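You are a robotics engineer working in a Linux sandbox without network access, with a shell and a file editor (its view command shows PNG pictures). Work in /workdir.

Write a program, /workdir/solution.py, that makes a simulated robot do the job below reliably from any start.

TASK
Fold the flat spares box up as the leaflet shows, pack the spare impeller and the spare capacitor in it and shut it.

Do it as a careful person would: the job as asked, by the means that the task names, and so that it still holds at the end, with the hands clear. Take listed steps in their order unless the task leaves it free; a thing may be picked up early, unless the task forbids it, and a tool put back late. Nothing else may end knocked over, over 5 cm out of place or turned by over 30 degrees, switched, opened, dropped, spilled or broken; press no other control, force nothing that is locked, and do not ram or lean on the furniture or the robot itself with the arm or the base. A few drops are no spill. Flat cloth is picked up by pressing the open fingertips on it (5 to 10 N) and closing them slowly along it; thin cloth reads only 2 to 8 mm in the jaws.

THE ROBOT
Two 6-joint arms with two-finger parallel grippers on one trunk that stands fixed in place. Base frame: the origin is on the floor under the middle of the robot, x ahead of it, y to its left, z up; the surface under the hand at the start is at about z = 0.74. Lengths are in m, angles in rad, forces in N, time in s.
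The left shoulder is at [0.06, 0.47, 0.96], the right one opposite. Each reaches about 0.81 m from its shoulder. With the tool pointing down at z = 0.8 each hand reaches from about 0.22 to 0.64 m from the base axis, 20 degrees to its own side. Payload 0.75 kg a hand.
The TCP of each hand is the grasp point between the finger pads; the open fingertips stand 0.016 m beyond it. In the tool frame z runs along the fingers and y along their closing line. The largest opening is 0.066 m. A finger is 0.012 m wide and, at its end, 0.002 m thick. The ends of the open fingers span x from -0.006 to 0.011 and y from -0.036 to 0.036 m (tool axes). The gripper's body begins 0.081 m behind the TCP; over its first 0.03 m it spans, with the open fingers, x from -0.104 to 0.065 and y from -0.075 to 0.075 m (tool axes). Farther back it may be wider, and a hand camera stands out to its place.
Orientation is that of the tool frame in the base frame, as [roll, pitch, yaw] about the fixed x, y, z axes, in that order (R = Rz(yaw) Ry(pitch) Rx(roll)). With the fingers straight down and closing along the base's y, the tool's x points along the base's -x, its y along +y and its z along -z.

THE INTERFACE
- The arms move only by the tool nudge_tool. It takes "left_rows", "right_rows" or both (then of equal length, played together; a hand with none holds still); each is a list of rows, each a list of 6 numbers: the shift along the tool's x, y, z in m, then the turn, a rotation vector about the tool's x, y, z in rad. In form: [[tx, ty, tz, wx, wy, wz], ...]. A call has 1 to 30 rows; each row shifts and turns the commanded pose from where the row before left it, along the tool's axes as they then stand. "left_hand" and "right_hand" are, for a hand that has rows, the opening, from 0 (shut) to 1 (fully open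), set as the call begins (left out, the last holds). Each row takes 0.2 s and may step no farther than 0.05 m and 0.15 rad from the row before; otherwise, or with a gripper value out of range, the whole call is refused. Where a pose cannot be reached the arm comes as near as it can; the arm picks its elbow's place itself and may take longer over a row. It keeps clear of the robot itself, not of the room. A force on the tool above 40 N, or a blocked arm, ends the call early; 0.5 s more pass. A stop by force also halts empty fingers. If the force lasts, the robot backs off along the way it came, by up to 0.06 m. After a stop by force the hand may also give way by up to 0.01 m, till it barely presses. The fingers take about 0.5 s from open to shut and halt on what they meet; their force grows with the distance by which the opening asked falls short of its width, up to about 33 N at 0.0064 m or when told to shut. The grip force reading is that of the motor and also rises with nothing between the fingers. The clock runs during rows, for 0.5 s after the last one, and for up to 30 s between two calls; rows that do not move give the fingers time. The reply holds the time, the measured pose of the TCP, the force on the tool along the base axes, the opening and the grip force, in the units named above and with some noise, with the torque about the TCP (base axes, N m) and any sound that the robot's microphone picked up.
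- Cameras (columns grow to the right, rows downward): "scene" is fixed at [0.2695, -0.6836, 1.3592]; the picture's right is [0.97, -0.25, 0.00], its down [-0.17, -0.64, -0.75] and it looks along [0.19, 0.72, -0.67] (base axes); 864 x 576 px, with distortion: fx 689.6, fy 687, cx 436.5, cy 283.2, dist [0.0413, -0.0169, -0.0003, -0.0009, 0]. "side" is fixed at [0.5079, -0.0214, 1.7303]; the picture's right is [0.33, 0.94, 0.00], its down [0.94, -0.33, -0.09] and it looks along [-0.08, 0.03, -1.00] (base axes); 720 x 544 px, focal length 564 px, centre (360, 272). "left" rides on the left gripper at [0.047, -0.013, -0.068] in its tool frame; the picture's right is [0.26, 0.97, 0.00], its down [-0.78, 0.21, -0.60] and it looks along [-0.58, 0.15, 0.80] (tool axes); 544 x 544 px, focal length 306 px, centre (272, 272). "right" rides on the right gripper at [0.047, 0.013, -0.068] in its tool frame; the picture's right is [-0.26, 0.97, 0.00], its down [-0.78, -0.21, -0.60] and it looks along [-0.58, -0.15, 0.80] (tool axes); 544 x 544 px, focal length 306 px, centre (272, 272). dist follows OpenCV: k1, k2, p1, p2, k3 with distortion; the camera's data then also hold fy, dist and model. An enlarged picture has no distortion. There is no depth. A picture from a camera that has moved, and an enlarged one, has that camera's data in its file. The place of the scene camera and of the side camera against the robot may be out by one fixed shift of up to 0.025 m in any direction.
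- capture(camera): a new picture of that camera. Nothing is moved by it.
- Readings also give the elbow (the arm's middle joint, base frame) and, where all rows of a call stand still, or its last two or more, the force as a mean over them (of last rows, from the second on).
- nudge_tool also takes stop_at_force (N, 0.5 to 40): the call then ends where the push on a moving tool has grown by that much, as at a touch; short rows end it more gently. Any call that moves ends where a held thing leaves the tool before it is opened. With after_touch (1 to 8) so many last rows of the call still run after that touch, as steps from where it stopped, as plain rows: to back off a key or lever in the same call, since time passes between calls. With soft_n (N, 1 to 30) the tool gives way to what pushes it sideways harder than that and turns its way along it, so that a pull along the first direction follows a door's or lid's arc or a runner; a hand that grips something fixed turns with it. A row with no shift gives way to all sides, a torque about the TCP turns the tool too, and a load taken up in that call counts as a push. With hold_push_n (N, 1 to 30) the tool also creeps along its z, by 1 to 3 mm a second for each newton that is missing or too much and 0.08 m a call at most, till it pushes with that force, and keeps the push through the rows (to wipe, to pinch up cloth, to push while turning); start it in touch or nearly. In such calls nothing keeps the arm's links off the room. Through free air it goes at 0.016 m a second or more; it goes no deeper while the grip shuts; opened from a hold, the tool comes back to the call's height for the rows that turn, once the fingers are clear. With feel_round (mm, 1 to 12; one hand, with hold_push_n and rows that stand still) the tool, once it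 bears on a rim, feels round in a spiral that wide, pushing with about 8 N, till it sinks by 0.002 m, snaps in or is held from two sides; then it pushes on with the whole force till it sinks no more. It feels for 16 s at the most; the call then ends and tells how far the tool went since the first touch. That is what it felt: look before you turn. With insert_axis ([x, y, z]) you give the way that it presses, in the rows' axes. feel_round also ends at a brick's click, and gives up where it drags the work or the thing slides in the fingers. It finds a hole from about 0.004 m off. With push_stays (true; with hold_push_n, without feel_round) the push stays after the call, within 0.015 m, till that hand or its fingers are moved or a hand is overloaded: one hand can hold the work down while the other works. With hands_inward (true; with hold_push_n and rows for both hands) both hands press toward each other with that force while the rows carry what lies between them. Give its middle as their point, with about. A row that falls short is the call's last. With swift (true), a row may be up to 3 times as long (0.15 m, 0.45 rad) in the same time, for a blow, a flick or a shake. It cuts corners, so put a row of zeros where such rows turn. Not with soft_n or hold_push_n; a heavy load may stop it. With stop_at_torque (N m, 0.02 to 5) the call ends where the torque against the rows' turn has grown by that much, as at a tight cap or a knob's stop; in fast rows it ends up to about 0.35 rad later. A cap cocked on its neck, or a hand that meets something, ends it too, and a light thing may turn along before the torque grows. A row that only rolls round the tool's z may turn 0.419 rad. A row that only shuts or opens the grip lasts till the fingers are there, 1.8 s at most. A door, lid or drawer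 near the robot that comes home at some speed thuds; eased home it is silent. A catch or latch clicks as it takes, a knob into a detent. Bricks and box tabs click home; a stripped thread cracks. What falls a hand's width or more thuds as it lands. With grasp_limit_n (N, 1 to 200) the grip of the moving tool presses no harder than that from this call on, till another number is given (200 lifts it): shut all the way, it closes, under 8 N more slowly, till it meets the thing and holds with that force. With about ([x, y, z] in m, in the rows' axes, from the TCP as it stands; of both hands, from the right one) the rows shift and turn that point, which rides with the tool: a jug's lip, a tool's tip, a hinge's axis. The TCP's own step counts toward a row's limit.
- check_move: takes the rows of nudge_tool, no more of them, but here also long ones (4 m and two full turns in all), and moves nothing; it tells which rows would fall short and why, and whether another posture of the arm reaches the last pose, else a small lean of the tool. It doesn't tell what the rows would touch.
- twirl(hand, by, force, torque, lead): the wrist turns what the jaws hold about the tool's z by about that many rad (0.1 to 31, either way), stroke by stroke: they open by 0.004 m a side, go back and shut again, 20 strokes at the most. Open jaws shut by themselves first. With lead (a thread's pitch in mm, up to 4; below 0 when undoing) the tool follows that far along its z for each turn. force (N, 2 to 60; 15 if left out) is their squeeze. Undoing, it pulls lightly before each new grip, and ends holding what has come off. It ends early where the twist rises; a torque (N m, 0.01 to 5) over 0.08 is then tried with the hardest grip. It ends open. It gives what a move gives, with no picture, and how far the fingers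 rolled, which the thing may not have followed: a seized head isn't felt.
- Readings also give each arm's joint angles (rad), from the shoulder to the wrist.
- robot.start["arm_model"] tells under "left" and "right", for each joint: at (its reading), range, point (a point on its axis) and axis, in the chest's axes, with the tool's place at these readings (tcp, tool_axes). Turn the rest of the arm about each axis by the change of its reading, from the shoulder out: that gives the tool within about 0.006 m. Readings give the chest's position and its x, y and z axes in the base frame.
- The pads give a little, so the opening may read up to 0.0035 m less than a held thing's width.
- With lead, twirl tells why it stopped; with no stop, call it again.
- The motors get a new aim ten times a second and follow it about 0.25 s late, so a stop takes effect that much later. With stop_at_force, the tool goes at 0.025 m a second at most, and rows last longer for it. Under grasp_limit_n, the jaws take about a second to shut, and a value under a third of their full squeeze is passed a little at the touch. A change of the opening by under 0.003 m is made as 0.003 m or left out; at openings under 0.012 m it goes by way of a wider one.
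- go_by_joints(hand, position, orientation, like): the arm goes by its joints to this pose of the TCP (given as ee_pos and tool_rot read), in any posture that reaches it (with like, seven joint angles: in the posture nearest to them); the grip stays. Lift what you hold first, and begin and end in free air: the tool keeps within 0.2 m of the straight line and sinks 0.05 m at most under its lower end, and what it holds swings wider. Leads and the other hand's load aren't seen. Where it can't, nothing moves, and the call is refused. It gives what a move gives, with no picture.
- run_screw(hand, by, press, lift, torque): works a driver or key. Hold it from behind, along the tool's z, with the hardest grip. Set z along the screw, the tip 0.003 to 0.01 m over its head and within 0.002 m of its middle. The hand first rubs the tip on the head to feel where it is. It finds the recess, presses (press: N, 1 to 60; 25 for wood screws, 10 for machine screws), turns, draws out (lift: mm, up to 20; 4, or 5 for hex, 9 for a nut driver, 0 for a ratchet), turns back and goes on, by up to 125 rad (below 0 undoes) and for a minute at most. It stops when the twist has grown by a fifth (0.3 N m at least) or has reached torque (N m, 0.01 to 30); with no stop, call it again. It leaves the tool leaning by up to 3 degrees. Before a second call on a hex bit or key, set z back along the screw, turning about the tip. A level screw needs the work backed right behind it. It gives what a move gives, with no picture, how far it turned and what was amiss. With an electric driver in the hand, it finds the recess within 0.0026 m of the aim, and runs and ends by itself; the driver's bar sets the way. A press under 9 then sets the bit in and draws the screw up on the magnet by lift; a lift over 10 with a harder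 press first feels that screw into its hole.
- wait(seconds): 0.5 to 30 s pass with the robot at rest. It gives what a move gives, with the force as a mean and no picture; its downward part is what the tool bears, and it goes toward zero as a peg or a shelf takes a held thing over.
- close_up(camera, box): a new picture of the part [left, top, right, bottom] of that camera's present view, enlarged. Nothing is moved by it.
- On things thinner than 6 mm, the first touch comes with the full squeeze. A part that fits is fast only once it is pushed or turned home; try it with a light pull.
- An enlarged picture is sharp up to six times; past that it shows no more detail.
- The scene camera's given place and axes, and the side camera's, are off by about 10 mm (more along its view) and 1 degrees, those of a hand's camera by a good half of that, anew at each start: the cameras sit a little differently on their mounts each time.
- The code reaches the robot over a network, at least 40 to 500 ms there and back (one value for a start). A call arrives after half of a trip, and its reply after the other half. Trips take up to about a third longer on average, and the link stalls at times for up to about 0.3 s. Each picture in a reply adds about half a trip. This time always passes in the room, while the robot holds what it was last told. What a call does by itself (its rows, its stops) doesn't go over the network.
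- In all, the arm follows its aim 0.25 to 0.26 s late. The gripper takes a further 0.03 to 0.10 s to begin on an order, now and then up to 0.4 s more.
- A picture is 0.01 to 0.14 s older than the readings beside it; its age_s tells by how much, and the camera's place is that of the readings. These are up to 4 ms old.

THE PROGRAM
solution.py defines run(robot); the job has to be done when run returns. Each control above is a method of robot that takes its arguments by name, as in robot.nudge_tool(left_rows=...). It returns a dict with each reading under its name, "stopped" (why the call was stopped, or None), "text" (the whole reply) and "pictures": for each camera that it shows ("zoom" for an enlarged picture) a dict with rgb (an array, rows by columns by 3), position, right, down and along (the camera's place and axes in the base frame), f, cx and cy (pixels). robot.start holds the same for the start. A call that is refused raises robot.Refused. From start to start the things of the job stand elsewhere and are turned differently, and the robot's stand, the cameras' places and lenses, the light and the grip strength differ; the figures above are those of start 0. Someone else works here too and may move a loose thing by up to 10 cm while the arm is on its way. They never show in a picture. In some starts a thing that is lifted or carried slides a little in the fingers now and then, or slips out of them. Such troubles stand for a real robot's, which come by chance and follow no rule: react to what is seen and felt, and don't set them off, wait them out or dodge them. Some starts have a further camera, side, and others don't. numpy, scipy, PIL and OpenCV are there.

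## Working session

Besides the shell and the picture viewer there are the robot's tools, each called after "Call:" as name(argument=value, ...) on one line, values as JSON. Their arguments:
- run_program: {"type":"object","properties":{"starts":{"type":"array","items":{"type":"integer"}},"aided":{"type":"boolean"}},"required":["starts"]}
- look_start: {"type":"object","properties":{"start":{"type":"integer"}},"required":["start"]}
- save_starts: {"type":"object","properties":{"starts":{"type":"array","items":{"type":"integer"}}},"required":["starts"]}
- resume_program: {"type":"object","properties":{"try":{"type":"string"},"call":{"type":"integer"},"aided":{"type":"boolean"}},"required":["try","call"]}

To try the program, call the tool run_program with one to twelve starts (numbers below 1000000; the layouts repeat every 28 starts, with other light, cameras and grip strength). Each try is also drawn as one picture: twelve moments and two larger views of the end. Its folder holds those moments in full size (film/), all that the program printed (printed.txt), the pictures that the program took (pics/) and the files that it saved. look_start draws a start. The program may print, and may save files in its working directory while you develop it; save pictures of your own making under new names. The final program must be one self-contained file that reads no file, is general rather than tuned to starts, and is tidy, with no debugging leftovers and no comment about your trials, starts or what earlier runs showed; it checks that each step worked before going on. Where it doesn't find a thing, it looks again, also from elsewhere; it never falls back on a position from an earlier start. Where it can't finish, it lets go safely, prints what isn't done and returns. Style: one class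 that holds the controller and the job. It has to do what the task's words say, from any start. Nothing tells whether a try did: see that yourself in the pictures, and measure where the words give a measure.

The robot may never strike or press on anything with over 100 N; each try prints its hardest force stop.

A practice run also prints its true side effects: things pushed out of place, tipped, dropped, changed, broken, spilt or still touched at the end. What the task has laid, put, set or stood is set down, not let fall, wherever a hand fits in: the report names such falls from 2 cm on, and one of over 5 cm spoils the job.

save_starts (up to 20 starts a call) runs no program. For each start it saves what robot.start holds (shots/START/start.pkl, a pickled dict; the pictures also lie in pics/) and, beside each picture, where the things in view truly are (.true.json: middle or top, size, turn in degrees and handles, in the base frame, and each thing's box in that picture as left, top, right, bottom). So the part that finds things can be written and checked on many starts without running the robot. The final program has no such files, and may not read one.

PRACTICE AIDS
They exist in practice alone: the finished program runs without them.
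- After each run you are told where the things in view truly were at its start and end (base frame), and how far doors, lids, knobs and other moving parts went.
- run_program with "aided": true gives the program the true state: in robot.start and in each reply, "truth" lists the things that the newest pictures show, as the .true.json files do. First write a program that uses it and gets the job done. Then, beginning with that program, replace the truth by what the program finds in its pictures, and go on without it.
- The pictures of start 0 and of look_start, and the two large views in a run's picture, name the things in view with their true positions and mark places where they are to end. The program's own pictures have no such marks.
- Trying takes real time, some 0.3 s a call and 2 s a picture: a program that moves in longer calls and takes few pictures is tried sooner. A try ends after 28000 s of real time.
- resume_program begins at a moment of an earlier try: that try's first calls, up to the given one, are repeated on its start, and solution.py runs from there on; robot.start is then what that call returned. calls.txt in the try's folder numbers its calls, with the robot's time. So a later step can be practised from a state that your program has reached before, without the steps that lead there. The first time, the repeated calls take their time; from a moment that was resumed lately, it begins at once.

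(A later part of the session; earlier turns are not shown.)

```bash
cd /workdir/runs/074_start7; ls; grep -n "MARK\|DONE" log.txt; awk '/MARK fold_back_ears/{f=1} f' log.txt | cut -c1-190 | grep -v "^pick\|^convey\|^set_down\|^let_go\|spot" | head -190
```

```text
calls.txt
end.png
film
film.png
log.txt
pics
printed.txt
see100.pkl
see104.pkl
see172.pkl
see547.pkl
see581.pkl
see585.pkl
see632.pkl
see636.pkl
see683.pkl
see687.pkl
solution.py
state_find_blank.pkl
state_fold_back_ears.pkl
state_fold_front_ears.pkl
state_fold_front_wall.pkl
state_fold_sides.pkl
state_fold_wings_and_flap.pkl
state_make_room.pkl
state_pack_spares.pkl
state_raise_back_wall.pkl
2:DONE find_blank 108 cpu 9
3:MARK find_blank 48
18:DONE make_room 165 cpu 1
19:MARK make_room 70
87:DONE fold_sides 326 cpu 8
88:MARK fold_sides 177
109:DONE fold_front_ears 384 cpu 1
110:MARK fold_front_ears 212
150:DONE fold_front_wall 484 cpu 3
151:MARK fold_front_wall 265
171:DONE fold_back_ears 551 cpu 1
172:MARK fold_back_ears 298
243:DONE fold_wings_and_flap 725 cpu 5
244:MARK fold_wings_and_flap 415
255:DONE raise_back_wall 762 cpu 1
256:MARK raise_back_wall 435
295:DONE pack_spares 926 cpu 3
296:MARK pack_spares 502
MARK fold_back_ears 298
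  see approach:4 303 ok 201/209 42/43 196/199 188/216 moved 0,1 err 8,2 -1.0 ear-=96(90) rear+=93(89) | 
grip_front_:5 r 0,-74,21 e0,-1,-1 F2,2,4 g44.0/0 | 
grip_front_:6 r 0,-74,20 e0,0,-2 F3,4,7 g8.4/33 |  @380,3,741 -1 0 rel -8,-1
carry:3 r 7,-179,20 e0,-1,-2 F9,8,-4 g8.4/33 |  @385,-102,742 -1 0 rel -3,-106
  see approach:4 311 ok 73/100 29/30 206/236 163/203 moved -1,-1 err 9,2 -1.0 ear-=96(90) rear+=93(88) |  @385,-103,742 -1 0 rel -9,-2
hold_down:4 l -1,90,11 e-1,1,-1 F-4,7,5 g0.0/26 |  @385,-103,743 -1 0 rel -9,-2
hold_down:5 l 1,88,4 e1,-1,1 F-8,11,15 g0.0/26 |  @385,-104,742 -1 1 rel -9,-3
press:6 l 1,88,4 e1,-1,1 F-8,11,20 g0.0/25 | 
crease_back:11 r 1,-43,97 e0,-4,0 F-10,-16,3 g8.4/33 | inner=91 back=32 @386,-92,782 -1 32 rel -8,9
crease_back:12 r 2,-60,71 e0,-4,0 F10,8,-2 g8.4/32 | back=21 @386,-99,768 -1 21 rel -8,2
crease_back:13 r 0,-73,22 e-1,-1,0 F9,7,-4 g8.4/33 | back=11 @384,-101,743 -1 1 rel -10,0
crease_back:13 l -1,101,70 e-1,1,-3 F7,-7,-5 g0.0/26 | 
crease_back:15 l -1,330,147 e-1,0,-3 F8,-2,-4 g66.0/0 |  @385,-102,743 -1 1 rel -9,-1
crease_back:16 r 1,-72,92 e0,0,0 F-1,0,-5 g30.4/0 |  @385,-102,741 -1 0 rel -9,-1
  see crease_back:17 323 ok 148/149 38/41 175/209 203/216 moved 1,1 err 9,2 -0.6 ear-=96(90) rear+=93(88) back=11(10) |  @385,-102,741 -1 0 rel -9,-2
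  see approach:4 328 ok 209/217 68/69 159/172 209/232 moved 0,0 err 10,2 -0.7 ear-=96(90) rear+=93(88) back=11(10) |  @385,-102,741 -1 0 rel -10,-2
start_lid_f:13 l -124,233,5 e0,1,-2 F-3,5,4 g66.0/0 | 
hold_lid:4 r -25,198,31 e0,1,-1 F2,4,3 g66.0/0 | 
hold_lid:5 r -24,201,8 e1,1,5 F-7,-16,18 g66.0/0 | lid=4 wing-=17 @388,-99,754 0 10 rel -7,1
press:6 r -24,200,3 e1,0,0 F-6,-12,19 g66.0/0 | lid=0 wing-=34 @389,-100,754 0 10 rel -6,0
press:6 r -24,200,3 e1,0,0 F-2,-7,22 g66.0/0 | 
start_lid_f:15 l -100,235,20 e0,3,-5 F-12,5,-2 g66.0/0 | wing-=102
start_lid_f:16 l -127,289,83 e-3,2,-4 F5,-4,-4 g66.0/0 | wing-=52
release_lid:2 r -28,199,30 e-3,-1,-3 F7,9,-6 g66.0/0 |  @389,-101,741 0 0 rel -6,-1
release_lid:3 r -28,200,87 e-3,0,-1 F-1,0,-6 g66.0/0 | 
  see start_lid_f:19 341 ok 200/222 72/72 160/174 212/231 moved 4,1 err 10,2 -0.7 ear-=96(90) rear+=93(88) back=10(10) wing-=52(52) |  @389,-101,741 0 0 rel -10,-2
  see approach:4 346 ok 52/55 66/67 75/131 171/214 moved -1,0 err 9,2 -0.6 ear-=96(90) rear+=93(88) back=9(10) |  @389,-101,741 0 0 rel -9,-2
start_lid_f:13 l 123,233,4 e-1,1,-3 F-8,4,4 g66.0/0 | 
hold_lid:4 r 25,196,30 e0,-2,-1 F3,2,4 g66.0/0 | 
hold_lid:5 r 28,198,6 e3,-2,3 F-11,-16,15 g66.0/0 | lid=2 wing+=21 @389,-99,754 0 9 rel -9,0
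press:6 r 28,197,3 e3,-3,0 F2,0,21 g66.0/0 | lid=0 wing+=31 @388,-99,754 -1 9 rel -10,0
start_lid_f:15 l 101,236,21 e2,4,-4 F15,-1,-11 g66.0/0 | wing+=94 @389,-98,754 0 9 rel -9,1
start_lid_f:16 l 121,286,85 e-3,-1,-2 F9,-4,-4 g66.0/0 | wing+=48
release_lid:2 r 25,199,31 e0,-1,-2 F13,14,-6 g66.0/0 |  @389,-100,741 0 0 rel -9,-1
release_lid:3 r 25,199,88 e0,-1,0 F2,3,-5 g66.0/0 | 
  see start_lid_f:19 358 ok 82/87 71/72 70/147 170/216 moved 0,2 err 9,3 -0.3 ear-=96(90) rear+=93(88) back=9(9) wing+=49(48) |  @389,-100,741 0 0 rel -9,-3
  see approach:4 363 ok 115/120 68/69 165/184 194/227 moved 0,0 err 9,3 -0.3 ear-=96(90) rear+=93(88) back=8(9) | 
start_lid_f:13 l -1,295,5 e-1,1,-2 F-5,2,4 g66.0/0 | 
hold_lid:4 r -3,197,27 e-3,-1,-3 F-2,-2,3 g66.0/0 | 
hold_lid:5 r -1,200,3 e-1,0,0 F-11,-16,15 g66.0/0 | back=9 flap=15 @390,-97,754 0 9 rel -8,0
press:6 r -1,200,3 e-1,0,0 F-8,-11,19 g66.0/0 | 
press:6 r -1,200,3 e-1,0,0 F-3,-6,25 g66.0/0 | 
start_lid_f:15 l 3,266,28 e3,-1,1 F-6,8,2 g66.0/0 | flap=98
start_lid_f:16 l -3,348,85 e-3,0,-2 F6,-3,-5 g66.0/0 | flap=50
release_lid:2 r -4,198,29 e-4,-2,-4 F7,9,-6 g66.0/0 |  @390,-98,741 0 0 rel -8,-1
release_lid:3 r -3,199,88 e-3,-1,0 F0,-1,-5 g66.0/0 | 
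  see start_lid_f:19 376 ok 105/108 62/63 129/201 197/227 moved 2,2 err 9,2 -0.7 ear-=96(90) rear+=93(88) back=8(9) flap=50(50) |  @390,-98,741 0 0 rel -9,-2
  see approach:4 381 ok 47/50 70/72 109/124 185/215 moved 1,0 err 10,3 -0.6 ear-=96(90) rear+=93(88) |  @390,-98,741 0 0 rel -10,-3
hold_lid:4 r -1,146,20 e-1,-3,-1 F-6,-6,4 g66.0/0 | 
hold_lid:5 r 2,148,3 e2,-2,0 F-9,-12,16 g66.0/0 |  @391,-96,754 0 9 rel -9,-1
press:6 r 2,148,3 e2,-2,0 F-9,-12,21 g66.0/0 |  @391,-95,754 0 9 rel -9,0
overfold:13 l -138,229,82 e-1,1,-3 F1,-1,4 g66.0/0 | 
overfold:14 l -140,228,7 e-3,0,1 F-2,4,12 g65.6/0 | 
overfold:15 l -63,225,14 e-3,-3,-1 F-9,5,8 g66.0/0 | wing-=164 rear-=90
overfold:22 l -93,227,80 e-1,-1,0 F1,-1,-4 g66.0/0 | wing-=96
release_lid:2 r 1,147,31 e1,-3,-2 F9,11,-6 g66.0/0 |  @391,-96,741 0 0 rel -9,-1
release_lid:3 r 1,149,88 e1,-1,0 F-1,-1,-5 g66.0/0 | 
  see overfold_wi:7 395 ok 47/48 75/81 106/152 168/211 moved 1,2 err 9,3 -0.4 ear-=96(90) rear+=93(88) back=8(9) wing-=97(96) |  @391,-96,741 0 0 rel -9,-3
  see approach:4 400 ok 39/41 78/81 128/153 208/232 moved 0,-1 err 10,2 -0.5 ear-=96(90) rear+=93(88) |  @391,-96,741 0 0 rel -10,-2
hold_lid:4 r 0,147,20 e0,-2,-1 F2,3,3 g66.0/0 | 
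hold_lid:5 r 2,149,3 e2,-1,0 F-11,-13,17 g65.8/0 |  @392,-94,753 0 9 rel -9,0
press:6 r 2,149,3 e2,-1,0 F-8,-11,19 g66.0/0 | 
overfold:13 l 136,229,82 e-2,1,-3 F2,0,3 g66.0/0 | 
overfold:14 l 135,227,7 e-2,-1,1 F1,1,7 g66.0/0 | 
overfold:15 l 66,230,16 e5,2,2 F6,0,5 g66.0/0 | wing+=158 @394,-91,753 1 9 rel -7,3
overfold:20 l 62,230,11 e1,2,-4 F4,-1,5 g66.0/0 | wing+=172
overfold:22 l 91,228,80 e-1,0,0 F-1,0,-6 g66.0/0 | wing+=101
release_lid:2 r -3,149,29 e-3,-1,-4 F7,8,-6 g66.0/0 |  @394,-93,741 1 0 rel -7,1
release_lid:3 r 1,151,87 e1,1,-1 F-1,0,-5 g66.0/0 | 
  see overfold_wi:7 415 ok 56/56 75/78 95/160 180/215 moved 3,4 err 9,3 -0.9 ear-=96(90) rear+=93(88) back=8(9) wing+=103(101) |  @394,-93,741 1 0 rel -9,-2
DONE fold_wings_and_flap 725 cpu 5
MARK fold_wings_and_flap 415
push_back_w:6 l -1,341,87 e-1,0,-2 F7,-2,-4 g66.0/0 | 
  see approach:4 421 ok 28/28 160/173 175/250 241/245 moved 0,0 err 10,3 -0.9 ear-=96(90) rear+=93(88) |  @394,-93,741 1 0 rel -10,-2
hold_down:4 r -1,-74,57 e-1,-1,-2 F0,-1,3 g66.0/0 | 
hold_down:5 r -1,-74,51 e-1,-1,1 F-4,-1,14 g66.0/0 | 
press:6 r -1,-74,51 e-1,0,1 F-3,-1,17 g66.0/0 | 
push_back_w:8 l 2,261,4 e2,5,-2 F-10,16,12 g66.0/0 | flap=62
push_back_w:9 l -4,82,175 e-4,0,0 F-7,9,-1 g66.0/0 | lid=11 back=81 flap=50 @395,-93,742 1 0 rel -9,-2
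raise_back_:3 l -3,290,94 e-3,0,-1 F7,-4,-5 g66.0/0 | lid=0 @395,-93,741 1 0 rel -9,-2
rise:3 r 1,-74,88 e1,-1,-2 F-1,0,-6 g66.0/0 | 
  see raise_back_:7 435 ok 152/173 128/166 67/110 229/233 moved 0,-1 err 9,2 -0.7 ear-=96(90) rear+=93(89) back=36(82) lid=1(0) | 
DONE raise_back_wall 762 cpu 1
MARK raise_back_wall 435
  see approach:4 440 ok 163/184 41/41 64/115 210/218 moved 1,-1 err 10,1 -0.8 ear-=96(90) rear+=93(89) back=35(82) |  @395,-93,741 1 0 rel -10,-1
grip_front_:5 r -2,-73,20 e-2,1,-2 F2,2,4 g44.0/0 | back=36
grip_front_:6 r -2,-73,19 e-2,0,-3 F-4,-2,4 g8.4/33 | 
carry:3 r -105,95,21 e0,-1,-1 F-7,-13,2 g8.4/33 | back=34 @363,-3,743 -91 1 rel -39,90
shift_tray:8 r 0,-75,92 e0,-1,0 F2,-1,-5 g30.4/0 | top=88 @363,-2,741 -91 0 rel 2,-7
  see shift_tray:9 448 ok 182/186 37/38 211/245 204/246 moved 2,-2 err 9,0 -1.0 ear-=96(90) top=92(88) |  @363,-2,741 -91 0 rel 0,-9
carry_in:10 l -271,-34,167 e-1,-4,-3 F0,0,3 g66.0/0 | 
  see carry_in:11 463 ok 195/196 0/0 182/208 257/274 moved 1,0 err 10,0 -1.0 ear-=96(90) top=92(88) |  @363,-2,741 -91 0 rel 0,-10
carry_in:15 r 166,0,74 e-1,0,-2 F1,-1,-6 g36.8/33 | 
  lies True imp@363,-26,755/-91/0 cap@508,426,752/-135/0
carry_in:10 r 271,-31,167 e1,-1,-3 F0,1,3 g65.8/0 | 
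  see carry_in:11 489 ok 0/0 205/221 144/223 251/270 moved -1,2 err 10,2 -0.9 ear-=96(90) top=92(88) |  @363,-2,741 -91 0 rel 2,-10
carry_in:15 l -136,-2,65 e2,-2,-2 F-1,-2,-4 g22.8/33 | 
  lies True imp@363,-26,755/-91/0 cap@363,57,755/-90/0
DONE pack_spares 926 cpu 3
MARK pack_spares 502
  see approach:4 507 ok 0/0 40/42 134/168 214/266 moved 0,-1 err 10,0 -1.0 ear-=96(90) top=92(88) |  @363,-2,741 -91 0 rel 0,-10
grip_front_:5 r 1,-75,20 e1,-2,-2 F-3,2,4 g43.8/0 | 
grip_front_:6 r 1,-75,19 e1,-1,-3 F-9,5,9 g8.4/33 | inner=93 @364,-2,741 -91 0 rel 0,-9
carry:3 r 154,21,20 e2,-1,-2 F7,-8,1 g8.4/33 |  @386,-82,742 -2 0 rel 80,13
shift_tray:8 r -1,-73,92 e-1,0,0 F-1,-2,-6 g30.4/0 |  @386,-83,741 -2 0 rel -9,-3
  see shift_tray:9 515 ok 0/0 38/46 41/117 211/216 moved -1,-1 err 8,2 -1.3 ear-=96(90) top=92(87) |  @386,-83,741 -2 0 rel -8,-2
push_back_w:6 l -2,339,103 e-2,0,-3 F-1,0,3 g65.8/0 | 
  see approach:4 521 ok 1/1 140/179 124/174 224/229 moved 0,1 err 8,3 -1.2 ear-=96(90) top=92(87) |  @386,-83,741 -2 0 rel -8,-3
hold_down:4 r 0,-75,59 e0,-2,0 F2,0,4 g66.0/0 | 
hold_down:5 r -1,-75,51 e-1,-2,1 F-5,-4,16 g66.0/0 |  @386,-82,741 -2 0 rel -8,-2
press:6 r -1,-75,51 e-1,-2,1 F-1,-3,17 g66.0/0 | 
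press:6 r -1,-75,51 e-1,-2,1 F-3,-4,21 g66.0/0 | 
push_back_w:8 l 0,255,22 e0,0,-1 F-7,4,4 g65.8/0 | 
push_back_w:9 l -3,80,172 e-3,-1,-3 F-8,8,0 g65.8/0 | lid=7 back=86 @386,-82,742 -2 0 rel -8,-2
tuck_lid_in:4 l -1,26,85 e-1,-1,0 F-7,9,5 g65.8/0 | lid=56 back=90 @386,-82,741 -2 0 rel -8,-2
tuck_lid_in:5 r 0,-102,67 e0,0,-3 F8,4,-5 g66.0/0 | 
tuck_lid_in:6 l -1,20,75 e-1,-2,-1 F-7,8,4 g65.8/0 | lid=68
tuck_lid_in:8 r 0,-81,118 e0,-1,0 F-8,-4,2 g26.0/0 | 
tuck_lid_in:9 r 1,-70,89 e1,1,0 F-7,-5,4 g26.0/0 | lid=72 flap=53 @387,-81,741 -1 0 rel -7,-1
tuck_lid_in:10 l 1,80,39 e1,3,-3 F-5,12,3 g65.8/0 | back=89 flap=58 @388,-82,741 -1 0 rel -6,-2
tuck_lid_in:12 r 3,-64,80 e3,-3,-2 F-7,-13,5 g26.6/1 | lid=78 back=87 flap=76
STOP stopped in row 13 (right hand): the force on the tool passed its limit at 40 N (the readings are from after the stop); the commanded pose is now the m
tuck_lid_in:14 r 9,-61,77 e0,0,0 F-1,0,4 g26.0/0 | lid=81 flap=54 @394,-76,741 -1 0 rel 0,4
tuck_lid_in:16 r 8,-40,95 e-1,0,0 F-7,-7,-1 g26.0/0 | lid=74 flap=50 @394,-75,741 -1 0 rel 0,5
tuck_lid_in:17 r 2,-45,53 e2,2,3 F6,4,19 g26.0/0 | lid=91 flap=4
tuck_lid_in:20 r -1,-46,65 e-1,1,0 F-1,0,-5 g26.0/0 | lid=85 flap=20
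tuck_lid_in:21 l -1,261,128 e-1,1,-2 F7,-4,-4 g65.8/0 | 
tuck_lid_in:22 r 0,-162,168 e0,-2,-2 F9,6,-2 g26.0/0 | lid=53 back=49 flap=23 rear-=89
  see tuck_lid_in:24 547 FAIL 4/13 58/58 16/150 103/137 moved 0,0 err 0,-5 -0.2 ear-=96(90) top=92(87) back=88(49) lid=92(53) flap=86(23) | 
  see tuck_lid_in:24 547 ok 19/19 56/56 58/112 188/206 moved 9,6 err 9,1 -1.0 ear-=96(90) top=92(87) back=50(49) lid=53(53) flap=22(23) |  @394,-75,741 -1 0 rel -9,-1
push_back_w:6 l -1,324,160 e-1,0,1 F8,-3,-3 g65.8/0 | 
  see approach:4 553 ok 13/13 128/150 83/143 193/212 moved -1,0 err 8,1 -1.0 ear-=96(90) top=92(87) |  @394,-75,741 -1 0 rel -8,-1
hold_down:4 r 1,-75,57 e1,-2,-2 F3,-1,3 g66.0/0 | 
hold_down:5 r 0,-74,50 e0,-1,0 F-5,-4,14 g66.0/0 | 
press:6 r 0,-75,50 e0,-1,0 F-4,-1,18 g66.0/0 | 
push_back_w:8 l 1,241,76 e1,2,1 F-5,3,3 g65.8/0 | 
push_back_w:9 l -1,81,175 e-1,-1,0 F-8,8,0 g65.8/0 | 
STOP stopped in row 12 (left hand): the force on the tool passed its limit at 40 N (the readings are from after the stop); the commanded pose is now the me
tuck_lid_in:4 l 6,35,131 e-1,1,-2 F-2,3,3 g65.8/0 | lid=63 back=63 wing+=105 @400,-80,741 -1 0 rel -2,-6
tuck_lid_in:5 r 0,-103,68 e0,-1,-2 F8,4,-6 g66.0/0 | rear-=104 rear+=102
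tuck_lid_in:6 l 3,21,82 e3,-1,5 F-6,10,9 g65.8/0 |  @401,-128,741 0 0 rel -1,-54
tuck_lid_in:8 r 1,-83,119 e1,-3,1 F-7,-8,3 g25.8/0 | flap=17 rear-=108 @402,-129,741 0 0 rel 0,-55
tuck_lid_in:9 r 0,-70,89 e0,1,0 F-7,-4,3 g26.0/0 | back=64 flap=20
tuck_lid_in:10 l 0,75,43 e0,-2,1 F-7,7,3 g65.8/0 | lid=55 back=52 wing+=101 rear-=91 rear+=89 @401,-130,741 0 0 rel -1,-56
tuck_lid_in:12 r -1,-57,83 e-1,4,1 F-7,-5,3 g26.0/0 | 
tuck_lid_in:14 r -3,-62,54 e-3,3,-1 F2,1,4 g26.0/0 | 
tuck_lid_in:16 r -1,-42,71 e-1,2,-1 F-9,-8,0 g26.0/0 | lid=52 back=49
tuck_lid_in:17 r -2,-51,41 e-2,-4,-9 F1,2,3 g26.0/0 | 
press:6 r -4,-53,33 e-4,-6,-17 F0,0,3 g26.0/0 | 
press:6 r -8,-57,25 e-8,-10,-25 F2,2,3 g26.0/0 | 
press:6 r -11,-60,17 e-11,-13,-33 F2,1,3 g26.0/0 | 
tuck_lid_in:20 r 1,-48,64 e1,-1,-1 F1,0,-6 g26.0/0 | 
tuck_lid_in:21 l -2,260,129 e-2,0,-1 F8,-4,-4 g65.8/0 | 
tuck_lid_in:22 r -1,-159,169 e-1,1,-1 F9,6,-1 g26.0/0 | 
  see tuck_lid_in:24 581 FAIL 0/27 17/53 3/173 40/143 moved 0,0 err 1,56 -0.0 ear-=96(90) top=92(87) back=88(49) lid=92(52) flap=86(20) | 
  see tuck_lid_in:24 581 FAIL 0/35 17/55 43/117 38/194 moved 0,0 err 1,56 -0.0 ear-=96(90) top=92(87) back=53(49) lid=48(52) flap=50(20) | 
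  see tuck_lid_in:24 585 FAIL 0/0 49/57 34/237 123/189 moved 0,0 err 1,56 -0.0 ear-=96(90) top=92(87) back=88(49) lid=92(52) flap=86(20) | 
  see tuck_lid_in:24 585 ok 0/0 49/57 112/214 246/253 moved 9,-55 err 10,1 -1.0 ear-=96(90) top=92(87) back=50(49) lid=52(52) flap=34(20) |  @401,-130,741 0 0 rel -10,-1
  see approach:4 590 ok 0/0 42/49 85/153 177/202 moved 0,0 err 10,2 -1.0 ear-=96(90) top=92(87) flap=33(20) | 
grip_front_:5 r 0,-72,20 e0,1,-2 F2,1,4 g44.0/0 | 
grip_front_:6 r 0,-73,19 e0,1,-3 F2,1,8 g8.4/33 |  @401,-128,741 0 0 rel -10,1
carry:3 r -16,-25,21 e0,-1,-1 F-8,-7,2 g8.4/33 |  @386,-82,742 -1 0 rel -24,47
shift_tray:8 r -2,-73,92 e-2,0,0 F-1,-1,-5 g30.4/0 |  @385,-81,741 -1 0 rel -10,-1
  see shift_tray:9 598 ok 22/22 38/45 94/148 169/196 moved 0,0 err 10,1 -1.0 ear-=96(90) top=92(86) flap=32(20) | 
push_back_w:6 l -1,323,157 e-1,-2,1 F8,-3,-3 g65.8/0 | 
  see approach:4 604 ok 10/11 116/152 88/150 187/206 moved -1,0 err 9,2 -1.0 ear-=96(90) top=92(86) flap=29(20) |  @385,-81,741 -1 0 rel -9,-2
hold_down:4 r 2,-75,57 e2,-2,-2 F1,0,3 g66.0/0 | 
hold_down:5 r 1,-75,51 e1,-1,1 F-1,-2,13 g66.0/0 |  @386,-81,741 -1 0 rel -8,-2
press:6 r 1,-75,51 e1,-1,1 F-3,-4,21 g66.0/0 | 
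push_back_w:8 l 1,240,73 e1,0,0 F-6,4,2 g65.8/0 | 
push_back_w:9 l -2,81,175 e-2,-1,0 F-8,8,-1 g65.8/0 | 
STOP stopped in row 13 (left hand): the force on the tool passed its limit at 40 N (the readings are from after the stop); the commanded pose is now the me
tuck_lid_in:4 l 7,35,131 e0,1,-2 F-3,4,4 g65.8/0 | lid=63 back=62 wing+=104 rear+=104 @392,-87,741 -2 0 rel -2,-8
tuck_lid_in:5 r -1,-102,67 e-1,0,-3 F7,3,-6 g66.0/0 | rear-=108
tuck_lid_in:6 l 4,20,83 e4,-1,7 F-6,11,8 g65.8/0 | wing-=94 rear+=102 @393,-134,741 0 0 rel -1,-55
tuck_lid_in:8 r 3,-82,118 e3,-2,0 F-8,-6,3 g25.8/0 | back=64 flap=16 rear-=110 rear+=104
tuck_lid_in:9 r 0,-70,90 e0,1,1 F-6,-5,4 g26.0/0 | flap=20 @393,-135,741 0 0 rel -1,-56
tuck_lid_in:10 l -1,75,42 e-1,-2,0 F-6,7,3 g65.8/0 | lid=55 back=52 wing+=101 rear-=91 rear+=89
tuck_lid_in:12 r 0,-58,83 e0,3,1 F-6,-4,3 g26.0/0 | 
tuck_lid_in:14 r -2,-62,52 e-2,2,-2 F1,0,4 g26.0/0 | 
tuck_lid_in:16 r -1,-43,70 e-1,1,-1 F-9,-6,0 g26.0/0 | lid=52 back=49
tuck_lid_in:17 r -3,-51,40 e-3,-4,-10 F0,0,3 g26.0/0 | 
press:6 r -5,-53,33 e-5,-6,-17 F1,1,3 g26.0/0 | 
press:6 r -9,-58,25 e-9,-11,-25 F1,1,3 g26.0/0 | 
press:6 r -11,-61,18 e-11,-14,-32 F1,3,2 g26.0/0 | 
tuck_lid_in:20 r 1,-49,65 e1,-2,0 F0,1,-5 g26.0/0 | 
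tuck_lid_in:21 l 0,260,129 e0,0,-1 F7,-4,-5 g65.8/0 | 
tuck_lid_in:22 r -1,-161,169 e-1,-1,-1 F9,6,-2 g26.0/0 | 
  see tuck_lid_in:24 632 FAIL 0/26 21/58 1/168 39/157 moved 0,0 err 1,56 0.0 ear-=96(90) top=92(86) back=88(49) lid=92(52) flap=86(20) | 
```

```bash
cd /workdir/runs; for d in 074_start* 072_start*; do echo $d $(grep "^calib" $d/log.txt | cut -c1-30,150-260) $(grep "see shift_tray" $d/log.txt | tail -1 | grep -o "err [-0-9,]* [-0-9.]*"); done; ls 074_start7/film 074_start7/pics | head -40; cat 074_start7/printed.txt | tail
```

```text
074_start1 calib True 185/186 142/143 87/286/292 465,-27,739 | @464,-22,741 -12 0 rel -2,4 slack 16.4 err 2,-3 0.8
074_start12 calib True 222/222 100/100 92/83 258/267 422,76,741 | @423,78,741 3 0 rel 1,2 slack 0.5 err -2,-3 0.1
074_start13 calib True 127/128 187/190 89/60 285/295 474,-151,740 | @474,-150,741 3 0 rel 0,1 slack 30.3 err 1,-1 -0.4
074_start15 calib True 81/86 210/217 104/1254/280 385,-110,741 | @385,-110,741 168 0 rel 0,0 slack 0.8 err 0,1 -0.4
074_start17 calib True 138/140 58/58 111/16 243/292 373,161,740 | @374,154,741 151 0 rel -4,6 slack 6.4 err 1,6 -1.3
074_start19 calib True 153/157 187/187 101/244 291/297 461,51,741 | @459,47,741 161 0 rel 1,5 slack 14.4 err 3,4 -0.0
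074_start2 calib True 164/164 177/181 94//285 289/292 449,-95,740 | @444,-95,741 13 0 rel -5,1 slack 7.8 err 6,-1 -0.5
074_start7 calib True 148/149 125/129 11151 175/229 294/299 385,-50,739 | @376,-51,741 12 0 rel -9,1 slack 22.7 err 10,1 -1.0
072_start0 calib True 179/179 157/163 93/9/181 296/301 453,-30,740 | @456,-31,741 10 0 rel 3,-1 slack 46.9 err -3,1 0.3
072_start4 calib True 176/178 131/136 106255/297 273/291 404,5,740 | @402,2,741 33 0 rel -4,-1 slack 8.7 err 4,3 -0.7
072_start6 calib True 129/129 189/196 76/9/293 481,-10,740 | @483,-5,741 -170 0 rel -2,-4 slack 1.1 err 0,-3 0.7
072_start9 calib True 189/191 111/112 85/78 231/280 435,55,740 | @430,58,741 -11 0 rel -5,2 slack 0.6 err 2,-3 0.6
074_start7/film:
00_0s.png
01_39s.png
02_95s.png
03_151s.png
04_227s.png
05_319s.png
06_492s.png
07_678s.png
08_836s.png
09_982s.png
10_1159s.png
11_1257s.png

074_start7/pics:
000_left.json
000_left.png
000_right.json
000_right.png
000_scene.json
000_scene.png
000_side.json
000_side.png
004_left.json
004_left.png
005_right.json
005_right.png
006_scene.json
006_scene.png
007_side.json
007_side.png
012_left.json
012_left.png
015_left.json
015_left.png
017_left.json
017_left.png
020_left.json
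020_left.png
022_left.json
Stopped: the lid would not stay shut. Not done: shutting the lid.
```

```bash
cd /workdir/runs; for d in 074_start* 072_start*; do echo $d; grep "^tuck_lid_in" $d/log.txt | head -12 | sed -n '3p;5,9p' | cut -c1-150; done
```

```text
074_start1
tuck_lid_in:6 l 0,22,76 e0,0,-1 F-7,8,5 g65.7/0 | lid=67
tuck_lid_in:9 r 0,-71,89 e0,0,0 F-8,-7,4 g26.2/0 | lid=71 back=89 flap=56
tuck_lid_in:10 l 3,80,39 e3,3,-3 F-8,12,4 g65.7/0 | flap=65 @393,-77,741 0 0 rel 1,2
tuck_lid_in:12 r 3,-63,82 e3,-2,0 F-7,-13,5 g26.6/2 | lid=73 flap=95 @394,-77,741 0 0 rel 2,2
tuck_lid_in:14 r 2,-61,53 e2,-2,-2 F3,-5,4 g26.6/2 | lid=85 back=87 flap=115 @393,-77,741 0 0 rel 1,2
tuck_lid_in:16 r 1,-41,72 e1,-3,0 F-7,-11,3 g25.5/0 | lid=83 flap=92 @391,-80,741 0 0 rel -1,-1
074_start12
tuck_lid_in:6 l 1,20,78 e1,-2,1 F-6,7,5 g65.7/0 | lid=65
tuck_lid_in:9 r 2,-71,90 e2,0,1 F-5,-6,4 g26.2/1 | lid=68 flap=62 @394,-80,741 0 0 rel 3,3
tuck_lid_in:10 l 2,79,41 e2,2,-1 F-5,11,4 g65.7/0 | flap=71 @394,-82,741 0 0 rel 3,1
tuck_lid_in:12 r 3,-62,83 e3,-1,1 F-7,-10,4 g26.2/1 | flap=98 @395,-83,741 0 0 rel 4,0
tuck_lid_in:14 r 2,-62,52 e2,-2,-2 F4,-3,5 g26.2/4 | lid=80 flap=114 @394,-83,741 0 0 rel 3,0
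tuck_lid_in:16 r 2,-41,71 e2,-2,0 F-8,-9,3 g27.0/4 | flap=96 @393,-85,741 0 0 rel 2,-2
074_start13
tuck_lid_in:6 l 0,20,78 e0,-2,1 F-5,7,5 g66.0/0 | lid=65
tuck_lid_in:9 r 2,-71,90 e2,0,1 F-7,-8,4 g26.2/0 | lid=68 flap=61 @396,-78,741 0 0 rel 1,2
tuck_lid_in:10 l 3,79,41 e3,2,-1 F-6,11,4 g66.0/0 | flap=68 @396,-80,741 0 0 rel 1,0
tuck_lid_in:12 r 3,-61,85 e3,0,3 F-7,-10,6 g26.5/2 | flap=97 @397,-80,741 0 0 rel 2,0
tuck_lid_in:14 r 0,-61,51 e0,-1,-2 F1,-2,5 g26.5/5 | lid=80 flap=117 @395,-81,741 0 0 rel 0,-1
tuck_lid_in:16 r 2,-40,72 e2,0,2 F-6,-8,3 g26.2/4 | flap=94 back=88 @396,-83,741 0 0 rel 1,-3
074_start15
tuck_lid_in:6 r 1,20,78 e1,-2,2 F-6,8,5 g66.0/0 | lid=65
tuck_lid_in:9 l 2,-72,89 e2,-1,0 F-7,-7,3 g26.4/0 | lid=68 flap=63 @396,78,741 180 0 rel 0,2
tuck_lid_in:10 r 2,79,40 e2,2,-2 F-8,12,3 g66.0/0 | flap=71 back=89 @397,80,741 180 0 rel 1,0
tuck_lid_in:12 l 4,-62,83 e4,-1,1 F-6,-10,5 g26.5/1 | flap=98
tuck_lid_in:14 l 1,-62,51 e1,-2,-3 F2,-2,2 g26.5/2 | lid=82 flap=116 @395,81,741 -180 0 rel -1,-1
tuck_lid_in:16 l 3,-41,72 e3,-1,1 F-6,-10,2 g26.4/2 | flap=92 back=86 @396,83,741 -180 0 rel 0,-3
074_start17
tuck_lid_in:6 r 0,21,77 e0,-1,1 F-7,10,4 g66.0/0 | lid=64
tuck_lid_in:9 l 0,-71,88 e0,0,-1 F-7,-8,4 g26.2/1 | lid=69 flap=63 @396,68,741 179 0 rel 2,11
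tuck_lid_in:10 r 3,80,41 e3,3,-1 F-7,12,3 g66.0/0 | lid=67 flap=73 @396,69,741 179 0 rel 2,10
tuck_lid_in:12 l 0,-61,81 e0,0,-1 F-7,-10,5 g26.4/1 | flap=98 @397,70,741 179 0 rel 3,9
tuck_lid_in:14 l -1,-60,53 e-1,0,-2 F2,-2,5 g27.2/4 | lid=80 flap=112 @396,70,741 179 0 rel 2,9
tuck_lid_in:16 l -2,-41,71 e-2,-1,-2 F-7,-8,0 g26.0/0 | lid=84 back=86 flap=92 @394,74,741 179 0 rel 0,5
074_start19
tuck_lid_in:6 r -1,22,78 e-1,0,1 F-5,8,6 g66.0/0 | lid=63
tuck_lid_in:9 l 3,-71,90 e3,0,1 F-8,-7,4 g26.4/1 | lid=65 flap=68 @397,76,741 -179 0 rel -1,5
tuck_lid_in:10 r 1,79,42 e1,2,0 F-7,10,3 g66.0/0 | flap=72 @398,77,741 -179 0 rel 0,4
tuck_lid_in:12 l 4,-61,84 e4,0,2 F-6,-9,5 g26.4/1 | flap=96
tuck_lid_in:14 l 4,-63,52 e4,-2,-1 F3,-3,4 g27.2/4 | lid=81 flap=102
tuck_lid_in:16 l 0,-41,70 e0,-1,0 F-7,-8,0 g26.0/0 | lid=84 back=86 flap=92 @394,82,741 -179 0 rel -4,-1
074_start2
tuck_lid_in:6 l 0,22,78 e0,0,2 F-5,8,4 g65.7/0 | lid=64
tuck_lid_in:9 r 1,-72,89 e1,-1,0 F-7,-7,3 g26.4/0 | lid=69 flap=58 @389,-79,741 0 0 rel -5,2
tuck_lid_in:10 l 1,80,40 e1,3,-2 F-7,10,3 g65.7/0 | flap=60 @389,-80,741 0 0 rel -5,1
tuck_lid_in:12 r 2,-63,83 e2,-2,1 F-8,-10,5 g26.4/1 | flap=89 @390,-80,741 0 0 rel -4,1
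tuck_lid_in:14 r 1,-62,52 e1,-2,-2 F3,-2,4 g26.4/2 | lid=82 flap=106 back=89 @389,-80,741 0 0 rel -5,1
tuck_lid_in:16 r 0,-39,71 e0,0,0 F-8,-9,2 g26.4/0 | flap=92 back=86 @388,-84,741 0 0 rel -6,-3
074_start7
tuck_lid_in:6 l -1,20,75 e-1,-2,-1 F-7,8,4 g65.8/0 | lid=68
tuck_lid_in:9 r 1,-70,89 e1,1,0 F-7,-5,4 g26.0/0 | lid=72 flap=53 @387,-81,741 -1 0 rel -7,-1
tuck_lid_in:10 l 1,80,39 e1,3,-3 F-5,12,3 g65.8/0 | back=89 flap=58 @388,-82,741 -1 0 rel -6,-2
tuck_lid_in:12 r 3,-64,80 e3,-3,-2 F-7,-13,5 g26.6/1 | lid=78 back=87 flap=76
tuck_lid_in:14 r 9,-61,77 e0,0,0 F-1,0,4 g26.0/0 | lid=81 flap=54 @394,-76,741 -1 0 rel 0,4
tuck_lid_in:16 r 8,-40,95 e-1,0,0 F-7,-7,-1 g26.0/0 | lid=74 flap=50 @394,-75,741 -1 0 rel 0,5
072_start0
tuck_lid_in:6 l 0,21,79 e0,-1,2 F-5,9,5 g65.7/0 | lid=63
tuck_lid_in:9 r 1,-71,89 e1,0,0 F-6,-8,4 g26.2/1 | lid=68 flap=66 @398,-79,741 0 0 rel 3,1
tuck_lid_in:10 l 1,80,42 e1,3,0 F-6,11,4 g65.7/0 | flap=69 @398,-78,741 0 0 rel 3,2
tuck_lid_in:12 r 0,-60,54 e0,-1,-1 F1,-3,5 g27.0/4 | lid=79 flap=111 @397,-79,741 0 0 rel 2,1
tuck_lid_in:14 r 0,-38,72 e0,0,0 F0,-1,4 g26.2/0 | lid=83 back=86 flap=92 @397,-82,741 0 0 rel 2,-2
tuck_lid_in:15 r -2,-45,52 e-2,2,2 F2,4,19 g25.8/0 | lid=92 flap=86
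072_start4
tuck_lid_in:6 l -1,20,77 e-1,-2,0 F-5,9,6 g65.7/0 | lid=67
tuck_lid_in:9 r 2,-73,89 e2,-2,0 F-7,-7,3 g26.1/0 | lid=69 flap=54 @389,-85,741 0 0 rel -1,-2
tuck_lid_in:10 l 0,79,41 e0,2,-1 F-6,12,3 g65.7/0 | flap=61 @390,-86,741 0 0 rel 0,-3
tuck_lid_in:12 r 0,-61,54 e0,-2,-1 F3,-2,5 g26.4/1 | lid=84 flap=110 back=87 @388,-88,741 -1 0 rel -2,-5
tuck_lid_in:14 r -1,-40,72 e-1,-1,0 F-7,-8,1 g27.1/0 | flap=92 @387,-92,741 -1 0 rel -3,-9
tuck_lid_in:15 r -3,-47,50 e-3,0,0 F2,6,17 g27.1/0 | lid=93 flap=85 top=90 inner=91 @387,-93,741 -1 0 rel -3,-10
072_start6
tuck_lid_in:6 r 1,21,78 e1,-1,1 F-6,9,5 g66.0/0 | lid=64
tuck_lid_in:9 l 1,-72,90 e1,-1,1 F-7,-7,4 g26.1/1 | lid=67 flap=64 @395,83,741 -179 0 rel 2,-2
tuck_lid_in:10 r 2,80,41 e2,3,-1 F-7,11,4 g66.0/0 | flap=75 @396,84,741 -179 0 rel 3,-3
tuck_lid_in:12 l -1,-61,53 e-1,-2,-2 F-3,-5,4 g27.0/3 | lid=79 flap=117 @393,86,741 -179 0 rel 0,-5
tuck_lid_in:14 l 2,-40,73 e2,-2,1 F-7,-9,3 g26.7/3 | flap=95 @394,88,741 -179 0 rel 1,-7
tuck_lid_in:15 l 2,-41,72 e0,0,-1 F-1,0,4 g26.1/1 | back=88
072_start9
tuck_lid_in:6 l 0,22,80 e0,0,4 F-8,8,6 g65.9/0 | lid=62
tuck_lid_in:9 r -1,-70,91 e-1,1,2 F-7,-9,3 g26.3/1 | lid=66 flap=70 @392,-77,741 0 0 rel -2,4
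tuck_lid_in:10 l 1,79,42 e1,2,0 F-9,13,3 g65.9/0 | flap=76 @393,-78,741 0 0 rel -1,3
tuck_lid_in:12 r -2,-57,59 e-2,2,4 F3,0,4 g24.8/3 | lid=76 flap=130 @390,-81,741 0 0 rel -4,0
tuck_lid_in:14 r 1,-37,79 e1,1,6 F-7,-11,5 g29.0/11 | back=88 flap=105 @392,-82,741 0 0 rel -2,-1
tuck_lid_in:15 r -1,-47,50 e-1,0,0 F3,6,15 g25.6/0 | lid=90 flap=90 @391,-84,741 0 0 rel -3,-3
```

```bash
cd /workdir/runs; for d in 074_start{1,2,12,13,15,17,19}; do echo $d; awk '/^tuck_lid_in:17/{f=1} f' $d/log.txt | grep -v "DONE\|MARK\|^rise" | sed 's/ok .* moved/moved/; s/@[-0-9,]* [-0-9]* [0-9]* rel [-0-9,]*//; s/ g[0-9.]*\/[0-9]* / /' | cut -c1-110 | head -12; done | head -90; grep -h -B2 -A1 "joint 2" 074_start1/log.txt | cut -c1-260 | head
```

```text
074_start1
tuck_lid_in:17 r -3,-47,44 e-3,0,-6 F4,5,10 | lid=95 flap=84 
press:6 r -3,-47,44 e-3,0,-6 F2,3,14 |  
press:6 r -3,-47,44 e-3,0,-6 F2,4,18 | 
tuck_lid_in:20 r -1,-48,63 e-1,-1,-2 F-1,-2,-6 |  
tuck_lid_in:21 l 0,260,128 e0,0,-2 F8,-5,-4 | 
tuck_lid_in:22 r -2,-160,170 e-2,0,0 F10,7,-1 | 
  see tuck_lid_in:24 596 moved -1,-9 err 2,-3 0.3 ear-=95(90) top=93(87) back=87(88) lid=92(95) |  
  see tuck_lid_in:24 596 FAIL 26/42 56/56 128/253 99/238 moved 0,0 err 3,7 -0.1 ear-=95(90) top=93(87) back=53
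  see approach:4 601 moved -1,0 err 0,-3 0.3 ear-=95(90) top=93(87) |  
press_lid_f:4 r -1,-47,53 e-1,1,-1 F2,2,3 | 
press_lid_f:9 r -2,-48,49 e-2,0,-2 F0,0,3 | 
press_lid_f:9 r -2,-48,49 e-2,0,-1 F-1,0,3 | 
074_start2
tuck_lid_in:17 r -2,-46,50 e-2,1,0 F0,1,18 | lid=93 flap=86 
tuck_lid_in:20 r 0,-48,64 e0,-1,-1 F-1,-2,-6 | inner=92 top=89 
tuck_lid_in:21 l -1,260,129 e-1,0,-1 F7,-5,-4 | 
tuck_lid_in:22 r 0,-161,168 e0,-1,-2 F9,6,-2 | 
  see tuck_lid_in:24 584 moved -1,-5 err 4,0 0.3 rear+=94(89) back=87(87) lid=92(93) |  
  see tuck_lid_in:24 584 FAIL 23/38 32/32 111/181 97/184 moved 0,0 err 6,5 0.4 rear+=94(89) back=53(87) lid=48
  see approach:4 589 moved 0,0 err 5,0 0.3 rear+=94(89) |  
press_lid_f:4 r 0,-48,53 e0,0,-1 F2,2,4 | 
press_lid_f:9 r -1,-48,50 e-1,0,-1 F1,0,4 | 
press_lid_f:9 r -1,-48,49 e-1,0,-1 F1,0,4 | 
  see press_lid_f:14 600 moved -1,0 err 4,1 0.4 rear+=94(89) back=87(88) lid=93(94) |  
  see press_lid_f:14 600 FAIL 37/53 125/254 117/211 97/201 moved 0,0 err 5,0 0.3 rear+=94(89) back=53(88) lid=
074_start12
tuck_lid_in:17 r 0,-47,50 e0,0,0 F0,4,16 | lid=91 flap=89 
tuck_lid_in:20 r 1,-49,66 e1,-2,1 F-1,-1,-4 | rear-=90 back=87 lid=93 flap=86 
tuck_lid_in:21 l -1,260,128 e-1,0,-2 F7,-5,-5 | 
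tuck_lid_in:22 r 0,-162,170 e0,-2,0 F7,5,-2 | 
  see tuck_lid_in:24 603 moved -1,-8 err -1,-2 0.5 back=88(87) lid=92(93) |  
  see tuck_lid_in:24 603 FAIL 32/32 41/48 134/212 90/176 moved 0,0 err -1,6 0.2 back=53(87) lid=48(93) flap=50
  see approach:4 608 moved 0,0 err -1,-2 0.5  |  
press_lid_f:4 r -1,-49,52 e-1,-1,-2 F2,2,4 | 
press_lid_f:9 r -2,-49,49 e-2,-1,-2 F0,-1,2 | 
  see press_lid_f:14 618 moved -1,0 err -2,-2 0.5 side-=94(90) back=87(87) lid=92(94) |  
  see press_lid_f:14 618 FAIL 17/31 160/271 220/267 98/175 moved 0,0 err -1,-2 0.5 back=53(87) lid=48(94) flap
|   imp@419,-89,755/-15/0 cap@336,-90,755/-180/0
074_start13
tuck_lid_in:17 r -2,-46,47 e-2,1,-3 F-3,0,12 | lid=93 flap=85 top=88 inner=93 
tuck_lid_in:17 r -2,-46,47 e-2,1,-3 F-3,0,12 | 
press:6 r -2,-46,47 e-2,1,-3 F0,2,16 | 
tuck_lid_in:20 r 2,-47,64 e2,0,-1 F1,0,-6 |  
tuck_lid_in:21 l -1,260,129 e-1,0,-1 F7,-3,-4 | 
tuck_lid_in:22 r -2,-160,167 e-2,0,-3 F8,5,-2 | 
  see tuck_lid_in:24 590 moved 0,-7 err 1,-1 -0.6 ear-=99(90) rear+=94(89) back=87(87) lid=92(93) |  
  see tuck_lid_in:24 590 FAIL 16/30 53/57 130/180 96/156 moved 0,0 err 1,7 -0.6 ear-=99(90) rear+=94(89) back=
  see approach:4 595 moved 1,0 err 1,-1 -0.6 ear-=99(90) rear+=94(89) |  
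press_lid_f:4 r -1,-47,53 e-1,1,-1 F1,1,4 | 
press_lid_f:9 r -1,-47,49 e-1,1,-2 F1,0,4 | 
press_lid_f:9 r -1,-47,48 e-1,1,-2 F2,1,3 | 
074_start15
tuck_lid_in:17 l -2,-48,45 e-2,-1,-5 F-4,-3,6 | lid=94 flap=85 rear-=90 
press:6 l -2,-48,45 e-2,-1,-5 F1,3,15 |  
press:6 l -2,-48,44 e-2,-1,-6 F3,4,17 | 
tuck_lid_in:20 l 2,-46,67 e2,1,2 F2,2,-5 |  
tuck_lid_in:21 r 0,260,129 e0,0,-1 F8,-4,-4 | 
tuck_lid_in:22 l -1,-160,170 e-1,0,0 F7,6,-1 | 
  see tuck_lid_in:24 579 moved -4,9 err 0,0 -0.5 ear-=97(90) back=88(88) lid=92(95) |  
  see tuck_lid_in:24 579 FAIL 47/47 53/71 87/152 105/170 moved 0,0 err 4,-9 -0.4 ear-=97(90) back=53(88) lid=4
  see approach:4 584 moved 1,0 err 1,0 -0.5 ear-=97(90) |  
press_lid_f:4 l -1,-47,53 e-1,1,-1 F1,1,4 | 
press_lid_f:9 l -1,-47,50 e-1,1,-1 F1,1,3 | 
press_lid_f:9 l -1,-47,48 e-1,1,-2 F0,0,2 | 
074_start17
tuck_lid_in:17 l -1,-47,50 e-1,0,0 F2,3,18 | lid=93 flap=86 
tuck_lid_in:20 l 0,-47,64 e0,0,-1 F0,0,-6 | 
tuck_lid_in:21 r -2,262,129 e-2,2,-1 F8,-5,-4 | 
tuck_lid_in:22 l -1,-162,167 e-1,-2,-3 F10,6,-1 | 
  see tuck_lid_in:24 555 moved 2,3 err 2,7 -1.1 back=88(87) lid=92(93) |  
  see tuck_lid_in:24 555 FAIL 46/46 24/42 73/118 101/172 moved 0,0 err 0,4 -1.3 back=53(87) lid=48(93) flap=50
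  see approach:4 560 moved 1,1 err 2,8 -1.2  |  
press_lid_f:4 l -1,-49,54 e-1,-1,0 F1,2,3 | 
press_lid_f:9 l -1,-48,50 e-1,0,-1 F0,1,4 | 
press_lid_f:9 l 0,-49,49 e0,-1,-1 F1,2,5 | 
  see press_lid_f:14 571 moved -1,0 err 2,7 -1.2 top=92(88) back=88(88) lid=93(94) |  
  see press_lid_f:14 571 FAIL 143/253 32/42 95/136 83/197 moved 0,0 err 2,8 -1.2 top=92(88) back=53(88) lid=48
074_start19
tuck_lid_in:17 l -1,-47,49 e-1,0,-1 F1,5,19 | top=90 inner=91 lid=93 flap=86 
tuck_lid_in:20 l 1,-48,64 e1,-1,-1 F-1,-1,-6 | 
tuck_lid_in:21 r 0,259,128 e0,-1,-2 F7,-4,-4 | 
tuck_lid_in:22 l -2,-160,169 e-2,0,-1 F8,6,-3 | 
  see tuck_lid_in:24 621 moved -2,6 err 2,4 -0.2 side+=94(89) back=88(87) lid=92(93) |  
  see tuck_lid_in:24 621 moved -2,6 err 2,4 -0.2 back=77(87) lid=46(93) flap=54(85) | 
  see approach:4 626 moved 1,-1 err 3,3 -0.1 side+=94(89) side-=94(90) |  
press_lid_f:4 l -2,-49,53 e-2,-1,-1 F0,-1,3 | 
press_lid_f:9 l -2,-49,50 e-2,-1,-1 F0,-1,4 | 
press_lid_f:9 l -2,-49,49 e-2,-1,-1 F-1,1,5 | 
  see press_lid_f:14 637 moved -1,1 err 2,4 -0.2 side+=94(89) back=89(87) lid=93(94) |  
hold_lid:5 r 28,200,5 e3,0,2 F-14,-18,17 g66.1/0 | wing+=28 @403,-89,754 2 9 rel 0,5
press:6 r 28,201,4 e3,1,2 F4,1,20 g66.1/0 | 
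   TEXT ['right hand out of reach, approached as far as the arm can: row 1 (row 1: joint 2 at its end (1 is at the shoulder); short by 0.009 m and 0.017 rad)']
press:6 r 28,201,5 e0,0,0 F-4,-5,11 g66.1/0 |  @403,-89,754 1 9 rel 0,5
```

```bash
cd /workdir/new; cat dry.py; cat ../dev/summ.py; cat ../dev/last.sh
```

```text
import sys,os,pickle
os.chdir('/workdir/tmp'); src=open('/workdir/solution.py').read().replace("LOG=open('log.txt','w')","LOG=sys.stdout")
M={}; exec(src,M); M['DRY']=True
import numpy as np
from scipy.spatial.transform import Rotation as Rot
class Fake:
    Refused=KeyboardInterrupt
    def __init__(s):
        s.p={'left':(np.array([.34,.14,1.01]),M['down'](90)),'right':(np.array([.32,-.15,1.04]),M['down'](90))}; s.t=0
        if M['STATE']: s.p={h:(p/1000,R) for h,(p,R) in M['STATE']['command'].items()}
        s.start=s.rep()
    def rep(s):
        r={'stopped':None,'text':'','clock':s.t,'pictures':{}}
        for h,(p,R) in s.p.items():
            try: q=M['inverse'](h,p*1000,R)
            except RuntimeError: q=np.zeros(6); print('command out of reach',h)
            r.update({h+'_ee_pos':p,h+'_tool_rot':Rot.from_matrix(R).as_euler('xyz'),h+'_force':np.array([0,0,22.]),h+'_finger_gap':.066,h+'_finger_force':0,h+'_joint angles':np.insert(q,2,0)})
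        return r
    def go_by_joints(s,hand,position,orientation,like=None): s.p[hand]=(np.array(position),Rot.from_euler('xyz',orientation).as_matrix()); s.t+=1; return s.rep()
    def capture(s,camera): return {**s.rep(),'pictures':{camera:0}}
    def wait(s,seconds): s.t+=seconds; return s.rep()
    def nudge_tool(s,**kw):
        for h in s.p:
            p,R=s.p[h]
            for w in kw.get(h+'_rows',[]): p=p+R@w[:3]; R=R@M['spin'](w[3:]); n=len(kw[h+'_rows'])
            s.p[h]=(p,R)
        s.t+=0.2*n+0.7; return s.rep()
def find_blank(s):
    for h in M['HANDS']: s.restart(h)
    for h,o in (M['HANDS'],M['HANDS'][::-1]):
        s.swing_joints({h:s.posture(*M['SURVEY']),o:s.posture(*M['ASIDE'])})
        for p in M['CALIBRATION']+(M['ASIDE'],): s.swing_joints({h:s.posture(*p)})
    a=[float(v) for v in sys.argv[1:4]] or (387,-17,-14); s.origin=np.array([a[0],a[1],740.]); s.axes=M['turn'](M['Z'],a[2])
    if s.axes[1,1]<0: s.axes=s.axes@np.diag([-1.,1,1]); s.front,s.rear,s.handed='left','right',M['MIRROR']
M['Dev'].find_blank=find_blank; M['Dev'].place=lambda s,h:s.aim(h)[0]
f=Fake(); M['run'](f); print('time',round(f.t))
import sys,re,collections
for d in sys.argv[1:]:
    L=open(d+'/log.txt').read().split('\n'); c=collections.Counter()
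    for l in L:
        for k,p in dict(drag='place_blank:14 l',edge='start_side:12',over='overfold:12',ear='fold_ear:17',raisef='  see raise_front',roll='roll_inner_:8',squeeze='seat_tabs:6',flap='start_lid_f:13',pick='pick:5',tuck='tuck_lid_in:4',slide='shift_tray:8').items():
            if l.startswith(p) and 'FAIL' not in l: c[k]+=1
    print('==',d,open(d+'/printed.txt').read().strip().split('\n')[-1][:150]); print('  ',' '.join(f'{k}={v}' for k,v in c.items()))
    for i,l in enumerate(L):
        if l.startswith(('STOP','GIVE','   TEXT')) and 'changed by as much' not in l:
            nxt=next((m for m in L[i+1:] if not m.startswith(('STOP','   TEXT'))),'')
            print('  ',re.sub(r'; the commanded.*|stopped in ','',l.strip())[:130],'>>',nxt[:45])
#!/bin/sh
ls -d /workdir/runs/* | tail -${1:-1} | head -1
```

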